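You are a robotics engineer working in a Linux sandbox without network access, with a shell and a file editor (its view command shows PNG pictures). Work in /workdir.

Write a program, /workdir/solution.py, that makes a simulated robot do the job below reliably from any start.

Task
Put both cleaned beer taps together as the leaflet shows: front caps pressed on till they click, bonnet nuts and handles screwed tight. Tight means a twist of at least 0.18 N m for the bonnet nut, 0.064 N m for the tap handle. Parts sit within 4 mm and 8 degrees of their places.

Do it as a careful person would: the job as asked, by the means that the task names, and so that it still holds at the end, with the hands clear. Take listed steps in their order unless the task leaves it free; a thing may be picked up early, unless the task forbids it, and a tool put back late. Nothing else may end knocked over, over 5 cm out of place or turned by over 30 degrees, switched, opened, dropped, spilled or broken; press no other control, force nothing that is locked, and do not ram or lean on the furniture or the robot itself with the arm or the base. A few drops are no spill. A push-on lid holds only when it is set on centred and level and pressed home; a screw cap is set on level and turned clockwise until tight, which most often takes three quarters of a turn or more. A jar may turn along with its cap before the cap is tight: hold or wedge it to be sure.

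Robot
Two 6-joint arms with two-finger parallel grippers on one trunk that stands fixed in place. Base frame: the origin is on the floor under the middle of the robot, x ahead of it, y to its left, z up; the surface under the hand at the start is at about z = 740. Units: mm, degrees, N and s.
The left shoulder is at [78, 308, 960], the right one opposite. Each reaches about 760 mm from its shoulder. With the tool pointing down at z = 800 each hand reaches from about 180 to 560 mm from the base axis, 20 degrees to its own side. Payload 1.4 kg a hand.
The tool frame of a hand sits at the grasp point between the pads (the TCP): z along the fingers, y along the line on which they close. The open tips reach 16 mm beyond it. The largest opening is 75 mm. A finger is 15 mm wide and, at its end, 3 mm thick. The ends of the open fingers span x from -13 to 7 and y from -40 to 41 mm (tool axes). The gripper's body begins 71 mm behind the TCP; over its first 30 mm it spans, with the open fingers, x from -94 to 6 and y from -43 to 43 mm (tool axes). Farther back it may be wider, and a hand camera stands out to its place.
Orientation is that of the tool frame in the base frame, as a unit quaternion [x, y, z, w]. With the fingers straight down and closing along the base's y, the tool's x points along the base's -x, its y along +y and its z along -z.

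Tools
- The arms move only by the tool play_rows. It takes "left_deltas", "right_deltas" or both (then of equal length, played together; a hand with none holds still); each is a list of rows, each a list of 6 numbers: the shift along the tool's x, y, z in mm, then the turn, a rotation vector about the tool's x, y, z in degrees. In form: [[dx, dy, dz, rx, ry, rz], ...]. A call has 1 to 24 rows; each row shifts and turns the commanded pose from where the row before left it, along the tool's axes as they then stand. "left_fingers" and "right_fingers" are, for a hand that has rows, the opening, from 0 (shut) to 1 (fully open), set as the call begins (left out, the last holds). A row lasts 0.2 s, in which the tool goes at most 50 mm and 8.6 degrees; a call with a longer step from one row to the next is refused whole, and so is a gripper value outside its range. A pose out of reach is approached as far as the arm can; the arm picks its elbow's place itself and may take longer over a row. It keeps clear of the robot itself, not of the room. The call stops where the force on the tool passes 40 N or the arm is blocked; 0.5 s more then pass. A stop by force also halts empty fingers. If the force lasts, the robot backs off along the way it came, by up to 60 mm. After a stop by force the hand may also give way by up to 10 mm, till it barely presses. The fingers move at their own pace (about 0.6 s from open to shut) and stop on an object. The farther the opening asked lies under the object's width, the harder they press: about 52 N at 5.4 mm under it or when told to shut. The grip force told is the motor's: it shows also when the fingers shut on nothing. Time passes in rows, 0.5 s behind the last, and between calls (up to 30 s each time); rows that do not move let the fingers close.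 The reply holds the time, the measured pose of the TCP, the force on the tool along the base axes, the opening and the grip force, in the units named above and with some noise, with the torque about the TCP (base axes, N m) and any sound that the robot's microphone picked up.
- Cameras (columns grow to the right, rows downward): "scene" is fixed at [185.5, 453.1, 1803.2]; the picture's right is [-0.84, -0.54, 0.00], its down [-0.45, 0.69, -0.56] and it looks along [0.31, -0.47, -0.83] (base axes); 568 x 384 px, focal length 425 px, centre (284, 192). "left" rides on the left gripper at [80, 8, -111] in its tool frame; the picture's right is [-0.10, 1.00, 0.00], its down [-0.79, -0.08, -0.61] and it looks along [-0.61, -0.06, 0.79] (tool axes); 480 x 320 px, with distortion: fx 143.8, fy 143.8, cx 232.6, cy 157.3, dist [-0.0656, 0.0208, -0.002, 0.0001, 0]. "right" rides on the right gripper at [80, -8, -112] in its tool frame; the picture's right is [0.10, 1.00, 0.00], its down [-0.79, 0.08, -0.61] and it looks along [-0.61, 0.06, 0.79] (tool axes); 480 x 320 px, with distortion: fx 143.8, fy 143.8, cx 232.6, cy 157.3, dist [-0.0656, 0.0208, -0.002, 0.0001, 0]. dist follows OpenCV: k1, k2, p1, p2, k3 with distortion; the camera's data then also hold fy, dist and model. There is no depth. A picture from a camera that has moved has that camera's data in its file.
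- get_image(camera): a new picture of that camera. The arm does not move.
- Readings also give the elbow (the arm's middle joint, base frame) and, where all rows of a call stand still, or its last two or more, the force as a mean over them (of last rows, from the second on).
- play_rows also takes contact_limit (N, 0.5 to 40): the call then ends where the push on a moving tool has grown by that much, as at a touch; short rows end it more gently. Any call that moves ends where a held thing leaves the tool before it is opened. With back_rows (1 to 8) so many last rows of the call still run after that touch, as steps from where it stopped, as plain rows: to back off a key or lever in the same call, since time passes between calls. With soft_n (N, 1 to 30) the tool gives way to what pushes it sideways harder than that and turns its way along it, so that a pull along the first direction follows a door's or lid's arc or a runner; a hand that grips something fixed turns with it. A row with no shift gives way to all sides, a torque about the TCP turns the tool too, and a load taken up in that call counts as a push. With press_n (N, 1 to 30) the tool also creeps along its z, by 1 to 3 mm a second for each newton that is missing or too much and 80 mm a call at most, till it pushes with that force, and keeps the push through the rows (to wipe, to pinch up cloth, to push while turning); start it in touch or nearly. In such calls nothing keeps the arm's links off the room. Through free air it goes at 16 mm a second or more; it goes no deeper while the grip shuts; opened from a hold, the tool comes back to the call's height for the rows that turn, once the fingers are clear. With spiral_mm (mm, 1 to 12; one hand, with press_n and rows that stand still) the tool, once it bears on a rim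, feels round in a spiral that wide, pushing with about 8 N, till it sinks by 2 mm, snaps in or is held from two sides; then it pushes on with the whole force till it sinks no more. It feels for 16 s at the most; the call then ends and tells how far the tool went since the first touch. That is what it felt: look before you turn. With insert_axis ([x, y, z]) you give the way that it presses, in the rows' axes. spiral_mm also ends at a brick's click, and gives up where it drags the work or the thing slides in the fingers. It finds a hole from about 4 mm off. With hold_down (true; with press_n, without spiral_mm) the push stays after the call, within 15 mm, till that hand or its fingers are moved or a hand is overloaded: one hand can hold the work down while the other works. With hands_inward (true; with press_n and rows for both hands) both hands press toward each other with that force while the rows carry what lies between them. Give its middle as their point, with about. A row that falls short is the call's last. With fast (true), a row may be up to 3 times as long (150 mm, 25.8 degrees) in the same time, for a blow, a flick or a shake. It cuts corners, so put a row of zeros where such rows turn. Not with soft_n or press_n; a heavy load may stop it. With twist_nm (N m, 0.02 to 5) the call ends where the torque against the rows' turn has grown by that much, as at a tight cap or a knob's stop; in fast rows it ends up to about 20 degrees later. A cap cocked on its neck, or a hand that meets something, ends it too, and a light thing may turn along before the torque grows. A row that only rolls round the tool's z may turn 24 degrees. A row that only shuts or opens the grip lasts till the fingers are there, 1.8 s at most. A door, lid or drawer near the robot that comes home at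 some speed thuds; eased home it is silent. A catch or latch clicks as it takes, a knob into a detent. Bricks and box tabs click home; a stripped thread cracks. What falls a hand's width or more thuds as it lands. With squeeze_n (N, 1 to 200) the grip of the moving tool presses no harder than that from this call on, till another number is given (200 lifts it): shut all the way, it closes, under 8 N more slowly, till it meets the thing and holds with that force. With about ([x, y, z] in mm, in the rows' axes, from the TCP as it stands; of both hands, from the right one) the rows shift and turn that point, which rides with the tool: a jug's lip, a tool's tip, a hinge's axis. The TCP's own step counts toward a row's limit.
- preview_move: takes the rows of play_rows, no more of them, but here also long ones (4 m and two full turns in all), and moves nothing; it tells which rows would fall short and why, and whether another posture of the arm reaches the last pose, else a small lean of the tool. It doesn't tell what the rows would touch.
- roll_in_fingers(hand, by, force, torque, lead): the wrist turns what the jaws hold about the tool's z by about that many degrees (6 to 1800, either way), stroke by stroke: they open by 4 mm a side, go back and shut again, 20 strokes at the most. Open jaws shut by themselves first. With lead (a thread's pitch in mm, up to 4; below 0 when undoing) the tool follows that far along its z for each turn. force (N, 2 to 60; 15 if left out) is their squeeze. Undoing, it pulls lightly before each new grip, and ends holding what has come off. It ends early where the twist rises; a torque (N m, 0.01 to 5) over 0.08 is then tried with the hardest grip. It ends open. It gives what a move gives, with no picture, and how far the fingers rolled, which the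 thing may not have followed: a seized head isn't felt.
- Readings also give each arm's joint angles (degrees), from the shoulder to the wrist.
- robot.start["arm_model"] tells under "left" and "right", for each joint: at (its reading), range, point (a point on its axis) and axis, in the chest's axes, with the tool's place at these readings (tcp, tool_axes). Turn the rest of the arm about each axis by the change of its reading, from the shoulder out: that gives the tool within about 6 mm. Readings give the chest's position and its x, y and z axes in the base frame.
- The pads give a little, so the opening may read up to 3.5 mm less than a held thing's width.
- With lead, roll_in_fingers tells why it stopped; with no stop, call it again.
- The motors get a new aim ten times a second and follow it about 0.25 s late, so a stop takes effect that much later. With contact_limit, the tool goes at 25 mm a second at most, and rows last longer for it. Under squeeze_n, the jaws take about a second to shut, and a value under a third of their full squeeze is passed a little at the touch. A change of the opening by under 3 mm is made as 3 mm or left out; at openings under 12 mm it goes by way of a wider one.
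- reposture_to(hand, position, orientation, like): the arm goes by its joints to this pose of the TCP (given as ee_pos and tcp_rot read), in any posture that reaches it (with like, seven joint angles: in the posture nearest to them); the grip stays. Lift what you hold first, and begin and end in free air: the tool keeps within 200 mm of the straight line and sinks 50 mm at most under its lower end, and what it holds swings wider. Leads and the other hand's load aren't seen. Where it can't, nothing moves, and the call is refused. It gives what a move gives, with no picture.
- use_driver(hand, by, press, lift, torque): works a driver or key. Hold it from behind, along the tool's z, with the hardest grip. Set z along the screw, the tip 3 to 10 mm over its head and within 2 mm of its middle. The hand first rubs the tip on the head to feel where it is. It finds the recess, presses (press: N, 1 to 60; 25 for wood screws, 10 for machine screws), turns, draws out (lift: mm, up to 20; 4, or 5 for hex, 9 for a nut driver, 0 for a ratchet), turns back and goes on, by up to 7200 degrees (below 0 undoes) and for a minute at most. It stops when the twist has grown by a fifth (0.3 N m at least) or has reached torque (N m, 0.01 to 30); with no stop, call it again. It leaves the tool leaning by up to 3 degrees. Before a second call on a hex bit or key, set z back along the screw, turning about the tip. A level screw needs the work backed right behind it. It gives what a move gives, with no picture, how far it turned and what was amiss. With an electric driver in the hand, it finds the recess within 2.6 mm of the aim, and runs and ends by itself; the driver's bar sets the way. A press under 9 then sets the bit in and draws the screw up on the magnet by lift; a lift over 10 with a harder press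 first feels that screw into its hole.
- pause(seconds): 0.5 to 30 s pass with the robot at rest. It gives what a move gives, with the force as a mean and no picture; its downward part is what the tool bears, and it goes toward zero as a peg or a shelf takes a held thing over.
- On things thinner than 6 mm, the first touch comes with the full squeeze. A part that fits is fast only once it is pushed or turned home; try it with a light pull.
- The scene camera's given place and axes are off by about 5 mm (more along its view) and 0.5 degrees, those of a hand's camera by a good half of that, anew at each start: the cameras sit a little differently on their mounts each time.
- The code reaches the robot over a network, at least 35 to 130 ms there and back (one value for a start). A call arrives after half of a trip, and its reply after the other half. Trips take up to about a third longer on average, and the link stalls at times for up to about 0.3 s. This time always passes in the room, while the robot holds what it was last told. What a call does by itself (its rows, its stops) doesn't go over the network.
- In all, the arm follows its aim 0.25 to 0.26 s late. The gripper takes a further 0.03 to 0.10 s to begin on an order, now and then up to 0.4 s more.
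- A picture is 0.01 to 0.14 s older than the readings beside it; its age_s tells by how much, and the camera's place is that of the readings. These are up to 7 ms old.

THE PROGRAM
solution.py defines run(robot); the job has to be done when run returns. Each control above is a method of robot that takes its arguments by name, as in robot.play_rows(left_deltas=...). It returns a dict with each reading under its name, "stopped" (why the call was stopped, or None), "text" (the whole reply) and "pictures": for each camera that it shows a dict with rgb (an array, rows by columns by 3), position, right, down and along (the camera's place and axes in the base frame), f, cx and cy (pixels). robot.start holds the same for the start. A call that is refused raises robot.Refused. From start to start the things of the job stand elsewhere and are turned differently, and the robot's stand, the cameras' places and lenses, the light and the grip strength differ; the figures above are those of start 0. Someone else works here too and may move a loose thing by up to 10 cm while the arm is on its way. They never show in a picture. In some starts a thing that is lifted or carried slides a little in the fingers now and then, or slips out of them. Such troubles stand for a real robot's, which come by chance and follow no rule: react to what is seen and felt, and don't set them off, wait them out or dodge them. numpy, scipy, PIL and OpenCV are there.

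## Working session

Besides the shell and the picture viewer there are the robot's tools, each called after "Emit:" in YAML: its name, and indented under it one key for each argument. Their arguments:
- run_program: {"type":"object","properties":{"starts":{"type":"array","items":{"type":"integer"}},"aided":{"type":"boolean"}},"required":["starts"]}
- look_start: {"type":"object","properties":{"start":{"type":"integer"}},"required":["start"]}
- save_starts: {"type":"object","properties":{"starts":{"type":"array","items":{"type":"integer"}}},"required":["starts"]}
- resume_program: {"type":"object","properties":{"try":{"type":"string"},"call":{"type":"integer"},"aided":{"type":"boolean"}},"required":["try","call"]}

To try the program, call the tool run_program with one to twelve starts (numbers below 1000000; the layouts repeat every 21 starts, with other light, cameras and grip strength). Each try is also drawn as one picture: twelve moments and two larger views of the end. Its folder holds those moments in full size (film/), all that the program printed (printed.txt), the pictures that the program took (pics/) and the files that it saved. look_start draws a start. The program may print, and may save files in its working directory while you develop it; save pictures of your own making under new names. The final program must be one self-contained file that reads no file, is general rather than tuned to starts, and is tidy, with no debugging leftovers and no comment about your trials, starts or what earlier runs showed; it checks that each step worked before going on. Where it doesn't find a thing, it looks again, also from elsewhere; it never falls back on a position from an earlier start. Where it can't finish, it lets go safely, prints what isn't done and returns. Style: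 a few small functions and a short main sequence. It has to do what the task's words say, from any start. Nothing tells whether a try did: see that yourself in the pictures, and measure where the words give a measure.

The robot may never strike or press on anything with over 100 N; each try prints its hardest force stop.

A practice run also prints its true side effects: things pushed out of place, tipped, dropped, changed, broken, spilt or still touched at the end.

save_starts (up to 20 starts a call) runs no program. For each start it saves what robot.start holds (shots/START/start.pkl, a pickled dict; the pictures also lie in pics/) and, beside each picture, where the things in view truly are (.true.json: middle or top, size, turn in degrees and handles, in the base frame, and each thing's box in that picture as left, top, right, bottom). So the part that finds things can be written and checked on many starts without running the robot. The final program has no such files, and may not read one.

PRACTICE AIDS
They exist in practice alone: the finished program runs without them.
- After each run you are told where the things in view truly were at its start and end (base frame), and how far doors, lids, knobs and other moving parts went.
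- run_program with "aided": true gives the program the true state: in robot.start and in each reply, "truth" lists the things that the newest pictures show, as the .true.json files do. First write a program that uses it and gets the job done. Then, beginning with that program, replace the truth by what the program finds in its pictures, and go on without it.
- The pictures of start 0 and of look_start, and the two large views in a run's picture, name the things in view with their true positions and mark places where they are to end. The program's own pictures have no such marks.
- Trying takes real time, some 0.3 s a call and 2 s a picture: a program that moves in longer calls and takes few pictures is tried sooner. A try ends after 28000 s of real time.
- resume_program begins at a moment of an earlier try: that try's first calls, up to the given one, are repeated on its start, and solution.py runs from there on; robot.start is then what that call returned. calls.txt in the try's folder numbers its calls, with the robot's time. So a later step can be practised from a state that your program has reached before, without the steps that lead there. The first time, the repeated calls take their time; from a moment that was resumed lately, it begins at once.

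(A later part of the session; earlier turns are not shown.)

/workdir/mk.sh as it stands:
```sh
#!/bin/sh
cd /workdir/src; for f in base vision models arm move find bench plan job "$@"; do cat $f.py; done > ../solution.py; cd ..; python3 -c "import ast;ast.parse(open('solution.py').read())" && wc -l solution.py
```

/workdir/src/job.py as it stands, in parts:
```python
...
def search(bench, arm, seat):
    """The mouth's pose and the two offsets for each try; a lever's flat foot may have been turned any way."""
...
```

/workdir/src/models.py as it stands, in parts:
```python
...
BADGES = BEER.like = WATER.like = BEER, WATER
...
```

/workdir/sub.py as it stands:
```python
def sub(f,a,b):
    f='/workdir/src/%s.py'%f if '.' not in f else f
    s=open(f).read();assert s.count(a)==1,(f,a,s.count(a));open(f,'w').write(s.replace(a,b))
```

```bash
cd /workdir && cat src/vision.py src/models.py
```

```text
# ---------------------------------------------------------------- shapes, and matching them to pictures

ANY, NOT_GREEN, BRIGHT, DARK = vec(0, 0, 0), vec(1.5, -3, 1.5), vec(.4, .2, .4), vec(-.3, -.4, -.3)


def edge(a, b, n1=X, n2=-X, cue=ANY, trust=1.):
    """Marks along the edge from a to b between faces with the normals n1 and n2; without those, a bare line."""
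    a, b = np.array(a, float), np.array(b, float)
    n = int(norm(b - a) / 1.2) + 1
    return np.c_[a + (b - a) * (np.arange(n)[:, None] + .5) / n, np.tile(np.r_[(b - a) / n, n1, n2, cue, trust], (n, 1))]


class Solid:
    """Convex solid. cue: colour weights that are higher inside its outline than outside; trust: weight of its edges."""

    def __init__(self, corners, cue=ANY, trust=1.):
        self.corners, self.cue, self.trust = np.array(corners, float), cue, trust
        hull = ConvexHull(self.corners)
        self.planes = np.unique(hull.equations.round(5), axis=0)
        marks = []
        for i, j in zip(*np.nonzero(hull.neighbors > np.arange(len(hull.neighbors))[:, None])):
            a, b = hull.points[np.delete(hull.simplices[i], j)]
            n1, n2 = hull.equations[[i, hull.neighbors[i, j]], :3]
            if n1 @ n2 < .9999:
                marks.append(edge(a, b, n1, n2, cue, trust))
        self.marks = np.vstack(marks)


def box(x, y, z, *look):
    return Solid(list(itertools.product(x, y, z)), *look)


def rod(a, b, radii, *look, sides=20):
    """Cylinder or cone from a to b."""
    a, b = np.array(a, float), np.array(b, float)
    u, v = np.linalg.svd([b - a])[2][1:]
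    ring = np.array([u * np.cos(t) + v * np.sin(t) for t in np.arange(sides) * 2 * np.pi / sides])
    radii = np.broadcast_to(radii, 2)
    return Solid(np.vstack([a + radii[0] * ring, b + radii[1] * ring]), *look)


class Shape:
    """Rigid set of solids and bare lines."""

    def __init__(self, solids, lines=()):
        self.solids = solids
        self.marks = np.vstack([np.zeros((0, 16))] + [s.marks for s in solids if s.trust] + list(lines))
        self.balls = np.reshape([np.r_[s.corners.mean(0), norm(s.corners - s.corners.mean(0)).max()] for s in solids], (-1, 4))

    def hides(self, eye, points, margin):
        """Which points lie behind a solid grown by margin."""
        hidden = np.zeros(len(points), bool)
        rays, centres = unit(points - eye), self.balls[:, :3] - eye
        near = (centres ** 2).sum(1) - np.maximum(rays @ centres.T, 0) ** 2 < (self.balls[:, 3] + 2 * abs(margin)) ** 2
        for i in np.flatnonzero(near.any(0)):
            planes, chosen = self.solids[i].planes, near[:, i]
            a = (planes[:, :3] @ eye + planes[:, 3] - margin)[:, None]
            b = planes[:, :3] @ points[chosen].T + planes[:, 3:] - margin
            t = a / (a - b + 1e-9)
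            enter = np.where(a > 0, np.where(b < 0, t, 2), 0).max(0)
            hidden[chosen] |= enter < np.where((a < 0) & (b > 0), t, 1).min(0)
        return hidden

    def gaps(self, points, most):
        """Distance of each point from the solids, told up to most."""
        gaps = np.full(len(points), float(most))
        near = cdist(self.balls[:, :3], points) < self.balls[:, 3:] + most
        for i in np.flatnonzero(near.any(1)):
            planes, chosen = self.solids[i].planes, near[i]
            gaps[chosen] = np.minimum(gaps[chosen], (planes[:, :3] @ points[chosen].T + planes[:, 3:]).max(0))
        return gaps


class Picture:
    """A picture with its camera's pose; screens lists the (shape, pose, margin) that block parts of the view."""

    def __init__(self, shot):
        self.rgb = shot["rgb"].astype(np.float32)
        self.pose = frame(shot["position"], Rotation.from_matrix(np.transpose([shot["right"], shot["down"], shot["along"]])).as_matrix())
        self.f, self.centre = shot["f"], vec(shot["cx"], shot["cy"])
        self.dist = np.array(shot.get("dist", np.zeros(5)), float)
        self.screens = []

    @property
    def eye(self):
        return self.pose[:3, 3]

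    def pixels(self, points):
        """Where the points show; far outside for those that the lens cannot see."""
        c = (points - self.eye) @ self.pose[:3, :3]
        depth = np.maximum(c[..., 2], np.hypot(c[..., 0], c[..., 1]) / 2.6)
        x, y = c[..., 0] / depth, c[..., 1] / depth
        k1, k2, p1, p2, k3 = self.dist
        r2 = x * x + y * y
        g = 1 + r2 * (k1 + r2 * (k2 + r2 * k3))
        return self.centre + self.f * np.stack([x * g + 2 * p1 * x * y + p2 * (r2 + 2 * x * x),
                                                y * g + p1 * (r2 + 2 * y * y) + 2 * p2 * x * y], -1)

    def inside(self, uv, border=3):
        return ((uv > border) & (uv < vec(*self.rgb.shape[1::-1]) - 1 - border)).all(-1)

    def screened(self, points):
        hidden = np.zeros(len(points), bool)
        for shape, pose, margin in self.screens:
            hidden |= shape.hides(local(pose, self.eye), local(pose, points), margin)
        return hidden

    def toward(self, point, radius):
        """The picture with only those screens that matter near this point."""
        view = copy.copy(self)
        view.screens = [(shape, pose, margin) for shape, pose, margin in self.screens
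                        if shape.hides(local(pose, self.eye), local(pose, [point]), radius)[0]]
        return view

    def colours(self, uv):
        flat = uv.reshape(len(uv), -1, 2).astype(np.float32)
        return cv2.remap(self.rgb, flat, None, cv2.INTER_CUBIC, borderMode=cv2.BORDER_REPLICATE).reshape(uv.shape[:-1] + (3,))

    def outline(self, shape, pose, most):
        """Visible edge points of a shape: places, pixels, outward normals in the picture, cues and trusts."""
        eye, m = local(pose, self.eye), shape.marks
        sight = unit(eye - m[:, :3])
        facing = np.c_[(sight * m[:, 6:9]).sum(1), (sight * m[:, 9:12]).sum(1)]
        rim = facing[:, 0] * facing[:, 1] < 0
        keep = rim | ((facing.min(1) > 0) & ((m[:, 6:9] * m[:, 9:12]).sum(1) < .8))
        m, rim = m[keep], rim[keep]
        points = apply(pose, m[:, :3])
        uv = self.pixels(points)
        along = self.pixels(apply(pose, m[:, :3] + m[:, 3:6] * .1)) - uv
        length = norm(along) * 10 * self.inside(uv)
        spacing = max(1.5, length.sum() / most)
        i = np.flatnonzero(np.diff(np.cumsum(length) // spacing, prepend=0))
        i = i[~(shape.hides(eye, m[i, :3], -.1) | self.screened(points[i]))]
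        normals = unit(along[i])[:, ::-1] * (1, -1)
        outward = self.pixels(apply(pose, m[i, :3] + .1 * (m[i, 6:9] + m[i, 9:12]))) - uv[i]
        normals *= np.where((outward * normals).sum(1) < 0, -1, 1)[:, None]
        return points[i], uv[i], normals, m[i, 12:15] * rim[i, None], m[i, 15] * np.where(rim[i], 1, .6) * spacing / 1.5

    def edges_across(self, uv, normals, cues, reach):
        """Offsets and strengths of the clearest edges on each normal."""
        s = np.arange(-reach - 2, reach + 2.01, .5)
        sideways = normals[:, None, None, ::-1] * (1, -1) * vec(-1, 0, 1)[:, None]
        strip = self.colours(uv[:, None, None] + s[:, None, None] * normals[:, None, None] + sideways)
        profile = strip.mean(2)
        slope = gaussian_filter1d(profile, 1.1, axis=1, order=1) * 2
        size = np.where(cues.any(1)[:, None], -(slope * cues[:, None]).sum(2), norm(slope) / 1.7)
        askew = (norm(strip[:, :, 2] - strip[:, :, 0]) / 2 / (norm(slope) + 3)) ** 2
        contrast = np.maximum(size - 1.5, 0) / (profile.mean(2) + 40)
        a, b, c = size[:, :-2], size[:, 1:-1], size[:, 2:]
        strength = (contrast / (contrast + .05) * np.exp(-askew / .3))[:, 1:-1] * ((b > a) & (b >= c))
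        offset = s[1:-1] + .25 * (a - c) / np.minimum(a - 2 * b + c, -1e-6)
        best = np.argsort(-strength, 1)[:, :2 + int(reach / 4)]
        return np.take_along_axis(offset, best, 1), np.take_along_axis(strength, best, 1)


def align(A, offsets, strengths, trust, seeds, widths):
    """Climbs from each seed x to where the shifts A x meet edges; gives the best x, its score and the edges' weights."""
    x = seeds
    squares = (A[:, :, None] * A[:, None]).reshape(len(A), -1)
    for width in widths:
        miss = offsets - (x @ A.T)[..., None]
        pull = strengths * np.exp(-.5 * np.minimum((miss / width) ** 2, 50))
        total = pull.sum(2) + .15
        weight = (1 - .15 / total) * trust
        score = np.log(total / .15) @ trust - (x ** 2).sum(1) / 2
        H = (weight @ squares).reshape(len(x), x.shape[1], -1) / width ** 2 + np.eye(x.shape[1])
        g = ((pull * miss).sum(2) / total * trust) @ A / width ** 2 - x
        x = x + np.linalg.solve(H, g[..., None])[..., 0]
    best = score.argmax()
    return x[best], score[best], weight[best]


class Match:
    """Pose of a shape from its edges in pictures. The columns of freedom are the steps by which it may be off."""

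    def __init__(self, pictures, shape, pose, freedom, pivot=None, most=700, limits=(24, 5, 1.5)):
        self.pose, self.step, self.support, self.seen, self.score = pose, np.zeros(6), 0, 0, 0
        self.information = np.zeros((6, 6))
        pivot = pose[:3, 3] if pivot is None else pivot
        x = np.zeros(freedom.shape[1])
        for limit in limits:
            views = [(p,) + p.outline(shape, self.pose, most / len(pictures) * (.6 if limit > 5 else 1)) for p in pictures]
            views = [v for v in views if len(v[1])]
            if not views:
                return
            J = np.vstack([self.shifts(p, points, uv, normals, pivot + self.step[:3]) for p, points, uv, normals, *_ in views])
            A = J @ freedom
            spread = np.percentile(norm(A), 80)
            reach = np.clip(np.ceil(3 * spread), 1.5, limit)
            offsets, strengths = map(np.vstack, zip(*[p.edges_across(uv, normals, cues, reach) for p, _, uv, normals, cues, _ in views]))
            trust = np.concatenate([v[-1] for v in views])
            self.seen = trust.sum()
            trust = trust * min(.5, 100 / trust.sum())
            seeds = x + RANDOM.normal(size=(1 + int(8 * reach) * (limit > 5), len(x))) * 1.2
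            seeds[0] = x
            widths = np.r_[np.geomspace(max(reach / 4, .6), .6, 8), .5, .5]
            x, self.score, weight = align(A, offsets + (A @ x)[:, None], strengths, trust, seeds, widths)
            self.step = freedom @ x
            self.pose = nudged(pose, self.step, pivot)
        self.information = J.T @ (J * weight[:, None]) / .5 ** 2
        self.support = weight.sum() / trust.sum()
        self.views, self.weight = views, weight / trust

    @staticmethod
    def shifts(picture, points, uv, normals, pivot):
        """How far each edge point moves along its normal for a unit step of the shape."""
        slope = ((picture.pixels(points + .05 * np.eye(3)[:, None]) - uv) * normals).sum(2).T / .05
        return np.c_[slope, np.radians(np.cross(points - pivot, slope))]


# ---------------------------------------------------------------- the station, the parts and the gripper
# The station's frame has its origin on the table, midway between the taps' necks; x points away from the robot.

LEFT, RIGHT = 1, -1
TAP_Y, BORE_Z, NECK_TOP, SPIGOT_X = 58, 100.5, 126.5, -29
BAR_TOP, SLOT_X, SLOT_Y = 128, 55.1, 112
TRAY_Y, TRAY_TOP = 300, 10
UNSEEN = (ANY, 0)


def span(middle, half):
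    return middle - half, middle + half


def station_side(side):
    y, tray = side * TAP_Y, side * TRAY_Y
    return [
        box((-175, 54.7), span(tray, 100), (1, TRAY_TOP), NOT_GREEN),
        box(span(-60, 11.9), span(tray + 60, 11.9), (9, 30.3), ANY, .7),
        box(span(12, 9.8), span(tray - 40, 14.8), (9, 28.3), ANY, .7),
        box((-144, -106.5), span(tray + 60, 3.5), (9, 21.5), ANY, .5),
        rod((12, tray + 60, 9), (12, tray + 60, 22), 3.5, *UNSEEN, sides=8),
        box(span(-123, 12), span(tray, 9), (9, 17), *UNSEEN),
        rod((55, side * 100, 5), (55, side * 100, 76), 9, ANY, .3),
        box(span(SLOT_X, 3.5), span(side * SLOT_Y, 7.7), (BAR_TOP - 1, BAR_TOP + .2)),
        rod((35.3, y, BORE_Z), (41, y, BORE_Z), 17.1, ANY, .5),
        rod((-21.3, y, BORE_Z), (36, y, BORE_Z), 13.9),
        rod((SPIGOT_X + 1, y, BORE_Z), (-20, y, BORE_Z), 9.7, ANY, .5),
        rod((SPIGOT_X, y, BORE_Z), (-27, y, BORE_Z), 8.2),
        rod((0, y, BORE_Z), (0, y, NECK_TOP), 12),
        rod((0, y, NECK_TOP - 1), (0, y, NECK_TOP + .2), 9, ANY, .5),
        rod((21.3, y, 90), (4.8, y, 46), 6, ANY, .5),
        box((15, 37), (y + side * 14, y + side * 32), (82, 105), *UNSEEN)]


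STATION = Shape([box((-8.6, 91.1), span(0, 140), (1.5, 5.5), ANY, .7), box((40.2, 70), span(0, 134.7), (74.8, BAR_TOP))]
                + station_side(LEFT) + station_side(RIGHT))


def turned(profile, *look):
    """Convex body of revolution about z, from pairs of a height and a radius."""
    rings = [rod(Z * a, Z * b, (r, s)).corners for (a, r), (b, s) in zip(profile, profile[1:])]
    return Solid(np.unique(np.vstack(rings).round(6), axis=0), *look)


def hole(at, radius):
    return rod(Z * at * .9, Z * (at + np.sign(at) * .2), radius, DARK)


class Kind:
    """A kind of part; it goes on along its -z. It lies at one of the tilts; a round one looks alike all round its z."""

    def __init__(self, name, solids, width, tilts, round=True):
        self.name, self.shape, self.width, self.tilts, self.round = name, Shape(solids), width, tilts, round
        self.like, self.corners = (self,), np.vstack([s.corners for s in solids])
        self.half = self.corners[:, 2].max().round()
        heights = np.linspace(-self.half + width / 4, self.half - width / 4, 5)
        self.balls = np.array([(0, 0, z, min(width * .6, 25)) for z in heights])


BRASS, RED, BLUE, DISC = vec(.9, .1, -1), vec(1, -.5, -.5), vec(-.9, -.3, 1.2), Z * 10.7
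PISTON = Kind("piston", [box(span(0, 5.5), span(0, 5.5), (-26, 15), BRASS), rod(Z * 14, Z * 34, 3.5, ANY, .6),
                         rod(Z * -25.9, Z * -34, (5.3, 1.5), ANY, .5), box(span(0, 5.7), span(0, 2.5), (-7.5, .5), DARK)], 11, [90], False)
CAP = Kind("front cap", [turned([(10, 11), (8, 13.2), (-10, 13.2)]), hole(-10, 10.3)], 26.5, [0, 90, 180])
LEVER = Kind("ball lever", [rod(Z * -6, Z * 34, 3.9), rod(Z * -34, Z * -16, 2.5, ANY, .5),
                            turned([(-11 - 8 * np.cos(a), 8 * np.sin(a)) for a in np.linspace(.35, 2.65, 7)])], 8, [93])
WASHER = Kind("ball washer", [rod(Z * -6, Z * 6, 8), hole(6, 4.4), hole(-6, 4.4)], 16, [0, 90])
NUT = Kind("bonnet nut", [turned([(-11, 16.2), (8.5, 16.2), (11, 14)]), hole(11, 4.6), hole(-11, 12.3)], 32.5, [0, 90, 180])
COLLAR = Kind("brass collar", [rod(Z * -6, Z * 6, 10), hole(6, 4.6), hole(-6, 4.6)], 20, [0, 90])
HANDLE = Kind("tap handle", [turned([(-47, 8), (28, 12.8), (38, 12.5), (44, 9.5), (47, 5)]), hole(-47, 4.3)], 20, [86.5])
BEER, WATER = (Kind(name, [rod(DISC - X * 3, DISC + X * 3, 24.8, hue, sides=32), box(span(0, 2.8), span(0, 7), (-35.5, -12), hue)],
                    49.6, [90], False) for name, hue in (("beer badge", RED), ("water badge", BLUE)))
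RINGS = WASHER.like = COLLAR.like = WASHER, COLLAR
CUPS = NUT.like = CAP.like = NUT, CAP
BADGES = BEER.like = WATER.like = BEER, WATER
KEYED = PISTON, LEVER, *BADGES
STOCK = (PISTON, LEVER, HANDLE, *RINGS, *CUPS) * 2 + BADGES
AHEAD = spin(-Y * 90)
HOLDERS = [(kind, shifted(pose, Y * side * TRAY_Y)) for side, badge in zip((LEFT, RIGHT), BADGES) for kind, pose in (
    (PISTON, frame((-130, 60, 27)) @ AHEAD), (LEVER, frame((-60, 60, 48))), (HANDLE, frame((12, 60, 57))), (badge, frame((12, -40, 47))))]

PAD = vec(1, 0, 9)
FINGER = [(7, 16, 1.5), (-3.5, 16, 1.5), (7, -14, 6.3), (-29, -14, 3), (7, -54, 22.5), (-60, -54, 20)]


@functools.lru_cache(None)
def gripper(opening):
    """What the gripper hides from its own camera."""
    solids = [box((-96, 10), span(0, 46), (-92, -68), *UNSEEN), rod((-44, 0, -220), (-44, 0, -90), 31, *UNSEEN, sides=10),
              box((-96, 10), span(0, opening / 2 + 27), (-74, -52), *UNSEEN)]
    for side, piece in itertools.product((LEFT, RIGHT), (FINGER[:4], FINGER[2:])):
        solids.append(Solid([(x, side * (opening / 2 + y), z) for x, z, thick in piece for y in (0, thick)], *UNSEEN))
    return Shape(solids)


def gripper_edges(side):
    """The edges that the open gripper shows to its own camera; the right one mirrors the left."""
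    both = [[(7.6, 36.4, 8.7), (7.6, 39.3, -43.3)], [(-8.9, 36.9, 8.7), (-40.9, 38.4, -29.3)],
            [(7.6, 38.7, 14.7), (7.6, 43.8, -13.7), (7.6, 60, -53), (7.6, 60.7, -61.3)]]
    lines = both + [np.multiply(line, (1, -1, 1)) for line in both] + [
        [(-38.5, 27.4, -86), (-38.5, 27.4, -108)], [(-35, -26.6, -86), (-35, -26.6, -108)],
        [(3, -56, -66.8), (-29, -56, -66.8)], [(7.1, -2, -74.7), (7.1, -22, -74.7)], [(7.1, 5, -64.6), (7.1, 26, -64.6)]]
    return Shape([], [edge(*np.multiply(ends, (1, side, 1))) for line in lines for ends in zip(line, line[1:])])


@functools.lru_cache(None)
def hand_balls(side, opening):
    """Balls (x, y, z, radius) that cover the hand: fingers, slide, motor, and the camera on its rod."""
    finger = [(x, 1, 15, 1) for x in (6, 1.5, -2.5)] + [(x, 1.5, 8, 2) for x in (5, -1, -8)] + [(x, 2, 0, 3) for x in (4, -5, -14)]
    finger += [(x, 3, -10, 4) for x in (3, -10, -22)] + [(x, 4.5, -22, 6) for x in (2, -15, -31)]
    finger += [(x, 7, -37, 9) for x in (-1, -22, -42)] + [(x, 11, -57, 12) for x in range(-2, -90, -20)]
    balls = [(x, way * (opening / 2 + y), z, r) for x, y, z, r in finger for way in (1, -1)]
    balls += [(x, y, -80, 12) for x in range(-4, -90, -20) for y in (-33, -11, 11, 33) if x in (-4, -84) or abs(y) > 20]
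    balls += [(-44, 0, z, 30) for z in range(-100, -190, -20)] + [(-44, 0, -220, 42)]
    return np.array(balls + [(x, side * 5, -120, 9) for x in range(-5, 70, 16)] + [(86, side * 8, -120, 17)], float)
```

```bash
cd /workdir && cat src/aid.py src/e15.py; ls runs | tail -30; cat dev.py
```

```text
# ================================================================ dev only
import pickle, time, traceback, zlib, base64
KINDS = {'valve piston': PISTON, 'front cap': CAP, 'ball lever': LEVER, 'ball washer': WASHER, 'bonnet nut': NUT, 'brass collar': COLLAR, 'tap handle': HANDLE, 'beer badge': BEER, 'water badge': WATER}
BYNAME = {k.name: k for k in KINDS.values()}
class Cap(Exception): pass
class Rec:
    cap = 2600
    def __init__(s, robot):
        s._r = robot; s.start = robot.start; s.n = 0; s.Refused = robot.Refused; s.log = []; s.lines = []; s.states = {}; s.truth = robot.start.get('truth', []); s.t = 0; s.O = None
    def __getattr__(s, name):
        f = getattr(s._r, name)
        def g(**kw):
            if s.n > s.cap: raise Cap()
            try: r = f(**kw)
            except s.Refused as e: say('REFUSED', name, e); raise
            s.n += 1; s.t = r.get('time_s', s.t); s.truth = r.get('truth', s.truth)
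            s.log.append((s.n, name, kw, {k: v for k, v in r.items() if k != 'pictures'}))
            odd = [l for l in r.get('text', '').splitlines() if not l.startswith(('left', 'right', 'time_s', 'chest'))] if name != 'get_image' else []
            if odd or r.get('stopped'): say('   !', name, r.get('stopped'), *odd)
            return r
        return g
    def save(s):
        pickle.dump(dict(log=s.log, O=s.O, states=s.states, start={k: v for k, v in s.start.items() if k != 'pictures'}), open('log.pkl', 'wb'))
        open('dev.txt', 'w').write('\n'.join(s.lines) + '\n')
def fmt(v, n=1): return '[' + ' '.join(f'{x:.{n}f}' for x in np.ravel(v)) + ']'
def ang(T): return f"y{np.degrees(np.arctan2(T[1,2],T[0,2])):.0f}p{np.degrees(np.arccos(-T[2,2])):.0f}r{np.degrees(np.arcsin(T[2,1])):.0f}{'F' if T[2,0]>0 else ''}"
def say(*a): REC.lines.append(f'{REC.n} {REC.t:.0f}s ' + ' '.join(map(str, a)))
def origin(truth):
    lv = [t['centre'] for t in truth if t['name'] == 'ball lever']
    return np.array([lv[0][0] + 60, lv[0][1] - (360 if lv[0][1] > 0 else -240), 740.]) if lv else None
def tr(P, place=None):
    place = P.place if place is None else place
    T = [t for t in REC.truth if KINDS.get(t['name']) in P.kind.like]
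    if not T or REC.O is None: return '-'
    t = min(T, key=lambda t: norm(t['centre'] - REC.O - place))
    return f"T{'' if KINDS[t['name']] is P.kind else t['name']}{fmt(t['centre'] - REC.O, 0)}y{t['yaw']:.0f}t{t.get('tilt', 0):.0f}"
def wrap(owner, name, after=None, before=None):
    f = owner[name] if isinstance(owner, dict) else getattr(owner, name)
    def g(*a, **k):
        if before: before(*a, **k)
        r = f(*a, **k)
        if after: after(r, *a, **k)
        return r
    owner.__setitem__(name, g) if isinstance(owner, dict) else setattr(owner, name, g)
def state(b, steps):
    idx = lambda p: b.parts.index(p) if p in b.parts else None
    return copy.deepcopy(dict(n=REC.n, O=REC.O, left=len(steps), walls=zlib.compress(np.uint8(b.walls.clip(0, 250)).tobytes()), surveys=b.surveys, stale=b.stale,
        parts=[dict(vars(p), kind=p.kind.name) for p in b.parts], seat=idx(steps[0][1].part) if steps else None,
        arms={s: dict({k: v for k, v in vars(a).items() if k not in ('robot', 'reply')}, chain=vars(a.chain), model={k: v for k, v in vars(a.model).items() if k != 'chain'}, held=idx(a.held)) for s, a in b.arms.items()}))
def revive(st, robot):
    def make(c, d, **k):
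        o = c.__new__(c); o.__dict__.update(d, **k); return o
    b = make(Bench, dict(surveys=st['surveys'], stale=st['stale'], walls=np.float32(np.frombuffer(zlib.decompress(st['walls']), np.uint8)).reshape(GRID.shape[:2])))
    b.parts = [make(Part, d, kind=BYNAME[d['kind']]) for d in st['parts']]; b.arms = {}
    for s, d in st['arms'].items():
        chain = make(Chain, d['chain'])
        b.arms[s] = make(Arm, d, robot=robot, chain=chain, model=make(Calibration, d['model'], chain=chain), held=None if d['held'] is None else b.parts[d['held']])
    steps = leaflet()[len(leaflet()) - st['left']:]
    if st['seat'] is not None: steps[0][1].part = b.parts[st['seat']]
    return b, steps
def trace():
    G = globals()
    def pic(p, b, a, *at):
        REC.log[-1][3]['pic'] = (a.name, p.pose, a.pose, a.width, a.model.support, [(q.kind.name, q.pose, q in at) for q in b.parts])
        if a.model.support < .4: say('   unplaced', a.name, f'{a.model.support:.2f}')
    wrap(Bench, 'look', pic)
    wrap(Bench, 'survey', lambda r, b: say('survey', *[f'{p.kind.name.split()[-1]}{fmt(p.place, 0)}{p.support:.2f}' for p in b.parts if not p.fitted]))
    wrap(Bench, 'inspect', lambda r, b, p: say('  inspect', p.kind.name, 'sure' if p.sure else 'GONE', fmt(p.place), fmt(p.pose[:3, 2], 2), f'{p.support:.2f}', tr(p)))
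    wrap(G, 'plan_fetch', lambda r, b, p, s: say('  plan', f'{r.cost:.1f}', r.arm and (r.arm.name + ' ' + f'w{r.grip.hold.width} ' + ('' if norm(r.grip.away - Z * 30) < 1 else fmt(r.grip.away, 0)) + ang(r.pose @ r.grip.tool) + ('' if r.target is s else ' DETOUR ' + fmt(r.target.pose[:3, 3], 0) + fmt(r.target.pose[:3, 2])))))
    wrap(G, 'grasp', lambda r, a, k, sq=200: sq == 200 and say('  grasp', a.width, fmt(apply(a.pose, PAD))))
    wrap(G, 'put_down', lambda r, b, a, spots: say('  put down', ang(a.pose), fmt(REC.part.place, 0), fmt(REC.part.pose[:3, 2])), lambda b, a, spots: setattr(REC, 'part', a.held))
    wrap(G, 'pick', lambda r, b, p, pl: setattr(p, 'g0', p.gripped) or say('  picked', fmt(p.place), tr(p), 'Gerr', fmt(step_to(inv(pl.grip.tool), p.in_hand))))
    def watched(m, b, a):
        p = a.held; old = getattr(p, 'g0', p.gripped); p.g0 = p.gripped
        if old is not p.gripped: say('   SLID', fmt(step_to(old, p.gripped)), fmt(p.place), tr(p))
        T = [t for t in REC.truth if KINDS.get(t['name']) is p.kind]
        if T and REC.O is not None:
            t = min(T, key=lambda t: norm(t['centre'] - REC.O - p.place)); tilt = np.degrees(np.arccos(p.pose[2, 2]))
            e, dt = (t['centre'] - REC.O - p.place) @ a.pose[:3, :3], t.get('tilt', 0) - (abs(tilt - 90) if p.kind is PISTON else tilt)
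            if norm(e) > 3 or abs(dt) > 5: say('   OFF', fmt(e), f'tilt {dt:.0f}', f'{m.support:.2f}')
        REC.watch = f'{m.support:.2f}'
    wrap(Bench, 'watch', watched)
    wrap(G, 'aim', lambda r, b, a, goal, tip: say('  aim', fmt(step_to(goal @ frame(tip), a.held.pose @ frame(tip))), REC.watch, fmt(a.held.place), tr(a.held), ang(a.pose)))
    def inserted(r, b, a, s): say('  in' if r else '  NOT IN', fmt(step_to(s.pose(), a.pose @ a.held.in_hand)[:3]))
    wrap(G, 'insert', inserted)
    wrap(Arm, 'withdraw', None, lambda a: a.held and a.exit and a.held.place[2] > 90 and say('   out from', fmt((a.pose @ a.held.in_hand)[:3, 3])))
    wrap(G, 'check', lambda r, b, a, p, T: say('  check', tr(p), REC.match))
    wrap(G, 'cramped', lambda r, b: r and say('cramped', *[p.kind.name + fmt(p.place, 0) for p in r]))
    wrap(Match, '__init__', lambda r, m, *a, **k: setattr(REC, 'match', f'{m.support:.2f} {fmt(m.step[:3])}'))
    wrap(G, 'plan_strokes', lambda r, *a: say('  strokes', r[0].name, ang(r[1][0]), len(r[1])))
    def ran(r, a, path, relax=True):
        if not relax:
            if 'twist' not in REC.lines[-1]: say('  twist')
            REC.lines[-1] += f" {a.reply[a.name + '_wrist_torque'][2] * 100:.0f}"
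    wrap(Arm, 'run', ran)
    wrap(G, 'push_home', lambda r, b, s: say('  pushed', tr(s.part)))
    wrap(G, 'recover', None, lambda b: say('TROUBLE', REC.trouble, REC.match))
    wrap(Trouble, '__init__', lambda r, t, *a: setattr(REC, 'trouble', a and a[0]))
def begin(robot):
    global REC
    REC = Rec(robot); REC.match = REC.trouble = ''; trace()
    if 'STATES' not in globals():
        REC.O = origin(REC.truth); return Bench(REC), leaflet()
    now = robot.start if 'left_ee_pos' in robot.start else robot.pause(seconds=.5)
    sts = pickle.loads(zlib.decompress(base64.b64decode(STATES)))
    key = min(sts, key=lambda k: sum(norm(d['q'] - np.array(now[d['name'] + '_joint angles'])[JOINTS]) for d in sts[k]['arms'].values()))
    st = sts[key]; REC.n, REC.O = st['n'] + (now is not robot.start), st['O']; print('from', key)
    b, steps = revive(st, REC)
    for a in b.arms.values(): a.read(now)
    return b, steps
def run(robot):
    t = time.time()
    try:
        bench, steps = begin(robot); stop = globals().get('STOP', 99)
        if 'STATES' not in globals(): attempt(bench, make_room)
        while steps and stop:
            REC.states[len(leaflet()) - len(steps)] = state(bench, steps); say(f'#{len(leaflet()) - len(steps)}', steps[0][0].__name__, steps[0][1].name)
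            if not attempt(bench, *steps[0]): print('NOT DONE', steps[0][1].name); say('NOT DONE', REC.trouble); break
            steps.pop(0); stop -= 1
        for arm in sorted(bench.arms.values(), key=lambda arm: not arm.held): attempt(bench, clear_hand, arm)
        say('END')
    except Cap: print('CAP'); say('CAP')
    except Exception: traceback.print_exc(); say(traceback.format_exc())
    REC.save(); print('real', round(time.time() - t), 'cpu', round(time.process_time()))

_put_on = put_on
def put_on(bench, seat):
    if 'drops' not in vars(REC):
        k = int(abs(REC.start['left_ee_pos'][0]) * 10) % 3
        REC.drops = [[(PISTON, RIGHT), (WATER, RIGHT)], [(LEVER, RIGHT), (BEER, LEFT)], [(PISTON, RIGHT), (LEVER, RIGHT)]][k]
    if (seat.kind, seat.side) in REC.drops:
        arm = fetch(bench, seat); REC.drops.remove((seat.kind, seat.side)); part = arm.held
        T = placing_held(bench, arm, seat)[1] @ seat.offer(inv(part.in_hand), -seat.lift)
        bench.route(arm, shifted(nudged(arm.pose, step_to(arm.pose, T) * np.random.uniform(.3, .6)), vec(-30, 0, 20)))
        say('DROP', seat.name, fmt((arm.pose @ part.in_hand)[:3, 3]))
        arm.fingers(arm.width + 12); arm.line(shifted(arm.pose, vec(-10, 0, 30)), 20)
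        raise Trouble('injected')
    _put_on(bench, seat)
032_start110
032_start115
032_start118
032_start119
032_start121
032_start122
033_start126
033_start127
033_start128
033_start129
033_start130
033_start131
033_start133
033_start136
033_start140
033_start143
033_start150
033_start151
034_start152
034_start154
034_start157
034_start159
034_start161
034_start164
034_start168
034_start169
034_start170
034_start171
034_start172
034_start193
import pickle,numpy as np,cv2,glob,json,sys,time
np.set_printoptions(precision=2,suppress=True,linewidth=200)
def load(run): return pickle.load(open(f'/workdir/runs/{run}/log.pkl','rb'))
def use(*names,g=None):
    g=sys._getframe(1).f_globals if g is None else g
    for n in names: exec(compile(open(f'/workdir/src/{n}.py').read(),f'src/{n}.py','exec'),g)
def show(pic,items,sc=3,crop=None,flip=True,most=3000):
    """items: (shape,pose[,colour]) outlines over the picture"""
    im=np.clip(pic.rgb[...,::-1],0,255).astype(np.uint8)
    x0,y0,x1,y1=crop or (0,0,im.shape[1],im.shape[0])
    M=np.array([[1/sc,0,x0+.5/sc-.5],[0,1/sc,y0+.5/sc-.5]])
    im=cv2.warpAffine(im,M,(int((x1-x0)*sc),int((y1-y0)*sc)),flags=cv2.INTER_CUBIC|cv2.WARP_INVERSE_MAP)
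    for it in items:
        o=pic.outline(it[0],it[1],most)
        for u in (o[1]-(x0,y0)+.5)*sc-.5: cv2.circle(im,tuple(int(round(a*8)) for a in u),3,it[2] if len(it)>2 else (0,0,255),-1,cv2.LINE_AA,3)
    return np.ascontiguousarray(im[::-1,::-1]) if flip else im
def around(pic,p,w,h=None):
    u=pic.pixels(np.array(p,float)).round().astype(int);h=h or w
    return (u[0]-w,u[1]-h,u[0]+w,u[1]+h)
def label(im,t): cv2.putText(im,str(t),(3,14),0,.5,(0,255,255),1); return im
def sheet(ims,cols,out='/workdir/pics/a.png'):
    from mont import mont
    mont(ims,out,1,cols)
def pics(run,tag=None,side=None,g=None):
    g=sys._getframe(1).f_globals if g is None else g
    D=load(run);out=[]
    for n in D['notes']:
        if n[1]=='pic' and tag in(None,n[3]) and side in(None,n[2]):
            r=D['log'][n[0]-1][2];p=g['Picture'](r['pictures'][n[2]]);p.given=p.pose;p.pose=n[4];p.tool=n[5];p.width=n[6];p.note=n;p.truth=r.get('truth');p.side=n[2];p.tag=n[3];p.run=run
            p.screens=[(g['gripper'](round(p.width)),p.tool,1)];out.append(p)
    return out
def ortho(pic,O,u,v,ur,vr,sc=6,step=10,gain=None):
    """view of plane O+a*u+b*v, a right, b up, with grid"""
    a=ur[0]+(np.arange(int((ur[1]-ur[0])*sc))+.5)/sc;b=vr[1]-(np.arange(int((vr[1]-vr[0])*sc))+.5)/sc
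    P=np.array(O,float)+a[None,:,None]*np.array(u,float)+b[:,None,None]*np.array(v,float)
    uv=pic.pixels(P).astype(np.float32)
    im=cv2.remap(pic.rgb[...,::-1],uv,None,cv2.INTER_LANCZOS4)
    im=(np.clip(im/255,0,1)**(gain or .7)*255).astype(np.uint8)
    for A in range(int(np.ceil(ur[0]/step))*step,int(ur[1])+1,step):
        x=int(round((A-ur[0])*sc));cv2.putText(im,str(A),(x-10,im.shape[0]-3),0,.35,(0,255,255),1)
        for B in range(int(np.ceil(vr[0]/step))*step,int(vr[1])+1,step):
            y=int(round((vr[1]-B)*sc));cv2.drawMarker(im,(x,y),(0,0,255),0,5)
    for B in range(int(np.ceil(vr[0]/step))*step,int(vr[1])+1,step):
        cv2.putText(im,str(B),(1,int((vr[1]-B)*sc)+4),0,.35,(0,255,255),1)
    return im
def allpics(g,runs=('009_start0','009_start2','009_start4','009_start13')):
    return [p for r in runs for p in pics(r,g=g)]
def db(name='db.pkl'):
    g=sys._getframe(1).f_globals;out=[];G={}
    for d in pickle.load(open('/workdir/'+name,'rb')):
        p=g['Picture'].__new__(g['Picture']);p.__dict__.update(d);p.rgb=p.rgb.astype(np.float32)
        w=round(p.width);G[w]=G.get(w) or g['gripper'](w);p.screens=[(G[w],p.tool,3)];out.append(p)
    return out
def best(P,pt,direction,n=3,power=3,pad=25):
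    """pictures that see pt from about this direction, near"""
    pt=np.array(pt,float);d=np.array(direction,float);d/=np.linalg.norm(d);sc=[]
    Q=pt+pad*np.array([[0,0,0],[1,0,0],[-1,0,0],[0,1,0],[0,-1,0],[0,0,1],[0,0,-1]])
    for p in P:
        v=p.eye-pt;r=np.linalg.norm(v)
        ok=p.inside(p.pixels(Q)).all() and not p.screened(Q).any()
        sc.append(ok*max(0,v@d/r)**power/r)
    return [P[i] for i in np.argsort(sc)[::-1][:n]]

def things(p,g=None):
    g=sys._getframe(1).f_globals if g is None else g
    K={k.name:k for k in g.values() if type(k).__name__=='Kind'};K['badge']=g['BEER']
    return [(K[n].shape,T,(0,255,0)) for n,T in p.note[8]]
def survey(run):
    g=sys._getframe(1).f_globals;P=pics(run,g=g)
    for p in P: p.screens.append((g['STATION'],np.eye(4),-1))
    D=load(run);O=D['notes'][0][2];T={}
    for r in [D['start']]+[l[2] for l in D['log']]:
        for t in r.get('truth',[]):
            if t['name'] in g['KINDS']: T[t['name'],tuple(np.round(t['centre'],-1))]=(g['KINDS'][t['name']],g['true_pose'](t,O))
    return P,list(T.values())
def nears(run):
    """[(kind, true pose, pictures)]"""
    g=sys._getframe(1).f_globals;P=pics(run,'near',g=g);D=load(run);O=D['notes'][0][2];out={}
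    K={k.name:k for k in g['KINDS'].values()}
    for n,p in zip([n for n in D['notes'] if n[1]=='target'],P):
        p.screens.append((g['STATION'],np.eye(4),-1))
        T=[g['true_pose'](t,O) for t in p.truth if g['KINDS'].get(t['name']) is K[n[2]]]
        T=[t for t in T if np.linalg.norm(t[:3,3]-n[3][:3,3])<5]
        if T: out.setdefault((n[2],tuple(n[3][:3,3])),(K[n[2]],T[0],[]))[2].append(p)
    return list(out.values())
R28=['028_start%d'%s for s in (64,66,67,69,70,71,72,75,78,79,81,82)]
def pic(run,n):
    """picture of call n of a new-style run, placed as it was"""
    g=sys._getframe(1).f_globals;D=LOGS.get(run) or LOGS.setdefault(run,load(run))
    e=[l for l in D['log'] if l[0]<=n and 'pic' in l[3]][-1];name,pose,tl,w,sup,parts=e[3]['pic'];n0=D['log'][0][0]-1
    F=sorted(glob.glob(f'/workdir/runs/{run}/pics/*.png'),key=lambda f:int(f.split('/')[-1].split('_')[0]));G=[l[0] for l in D['log'] if l[1]=='get_image']
    f=F[G.index(e[0])-len(G)];assert name in f.split('/')[-1],(f,name);s=json.load(open(f[:-3]+'json'));s['rgb']=cv2.imread(f)[...,::-1]
    p=g['Picture'](s);p.pose=pose;p.tool=tl;p.width=w;p.n=e[0];p.truth=e[3].get('truth');K={k.name:k for k in g.values() if type(k).__name__=='Kind'};K['badge']=g['BEER']
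    p.parts=[(g['WATER'] if a=='badge' and T[1,3]<0 else K[a],T,at) for a,T,at in parts];p.at=[(k,T) for k,T,at in p.parts if at]
    p.screens=[(g['gripper'](round(w)),tl,1),(g['STATION'],np.eye(4),-1)]+[(k.shape,T,0) for k,T,at in p.parts if not at]
    return p
LOGS={}
def looks(run,a,b):
    D=LOGS.get(run) or LOGS.setdefault(run,load(run));return [l[0] for l in D['log'] if a<=l[0]<=b and 'pic' in l[3]]
```

```bash
cd /workdir && cat > t84.py <<'E'
import glob,re,collections
D=collections.defaultdict(list)
for f in sorted(glob.glob('runs/03[04]_*/dev.txt')):
    cur=None
    for l in open(f):
        m=re.search(r' #(\d+) (\w+) (.*)',l)
        if m: cur=m.group(2)+' '+' '.join(m.group(3).split()[1:])
        m=re.search(r'  check T\S*\[(.*?)\]\S* ([\d.]+) \[(.*)\]',l)
        if m: D[cur].append((float(m.group(3).split()[2]),m.group(1).split()[2],m.group(2),f[5:17]))
for k,v in D.items():
    v.sort(); print(k,len(v),[f'{a}/{b}/{c}' for a,b,c,d in v[:5]],[f'{a}/{b}/{c}' for a,b,c,d in v[-2:]])
E
python3 t84.py
```

```text
put_on front cap 44 ['-0.2/100/0.48', '-0.2/100/0.57', '-0.2/99/0.55', '-0.2/99/0.56', '-0.1/100/0.42'] ['0.5/100/0.55', '0.7/100/0.51']
put_on ball lever 40 ['-3.1/130/0.69', '-2.9/130/0.47', '-2.5/130/0.46', '-2.1/130/0.65', '-2.0/130/0.55'] ['1.1/130/0.58', '1.2/130/0.48']
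put_on ball washer 37 ['-1.8/130/0.60', '-1.6/130/0.49', '-1.5/130/0.52', '-1.4/130/0.60', '-1.3/130/0.48'] ['-0.1/131/0.59', '0.3/131/0.54']
put_on bonnet nut 37 ['-0.6/133/0.30', '-0.5/133/0.40', '-0.5/133/0.41', '-0.5/133/0.52', '-0.4/133/0.39'] ['0.5/133/0.58', '0.6/133/0.47']
screw bonnet nut 37 ['-1.0/129/0.28', '-0.6/129/0.43', '-0.5/129/0.39', '-0.5/129/0.41', '-0.5/129/0.50'] ['0.5/129/0.52', '0.5/129/0.55']
put_on brass collar 35 ['-1.0/146/0.46', '-0.8/146/0.54', '-0.6/146/0.63', '-0.5/146/0.30', '-0.4/146/0.31'] ['0.9/146/0.59', '1.4/146/0.31']
put_on tap handle 35 ['-6.2/205/0.67', '-4.4/205/0.57', '-4.0/205/0.56', '-3.8/205/0.56', '-3.3/205/0.71'] ['1.3/205/0.62', '1.4/205/0.64']
screw tap handle 35 ['-0.4/200/0.61', '-0.3/200/0.60', '-0.2/200/0.57', '-0.1/200/0.68', '-0.0/200/0.64'] ['0.9/200/0.73', '0.9/200/0.78']
put_on badge 18 ['-1.4/147/0.62', '-1.1/148/0.62', '-1.1/148/0.67', '-1.0/147/0.62', '-0.8/147/0.54'] ['-0.1/147/0.74', '0.0/147/0.61']
put_on beer badge 2 ['-0.8/147/0.68', '-0.7/147/0.61'] ['-0.8/147/0.68', '-0.7/147/0.61']
put_on water badge 2 ['-7.1/161/0.66', '-0.0/147/0.61'] ['-7.1/161/0.66', '-0.0/147/0.61']
```

```bash
cd /workdir && cat > e.py <<'E'
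from sub import sub
sub('job', "if match.support > .25 and abs(match.step[2]) < 2.8:", "if match.support > .25 and (-2.8 if part.kind in BADGES else -9) < match.step[2] < 2.8:")
E
PYTHONPATH=. python3 e.py; echo "STOP = 0" > src/e16.py; ./mk.sh aid e16
```

```text
1702 solution.py
```

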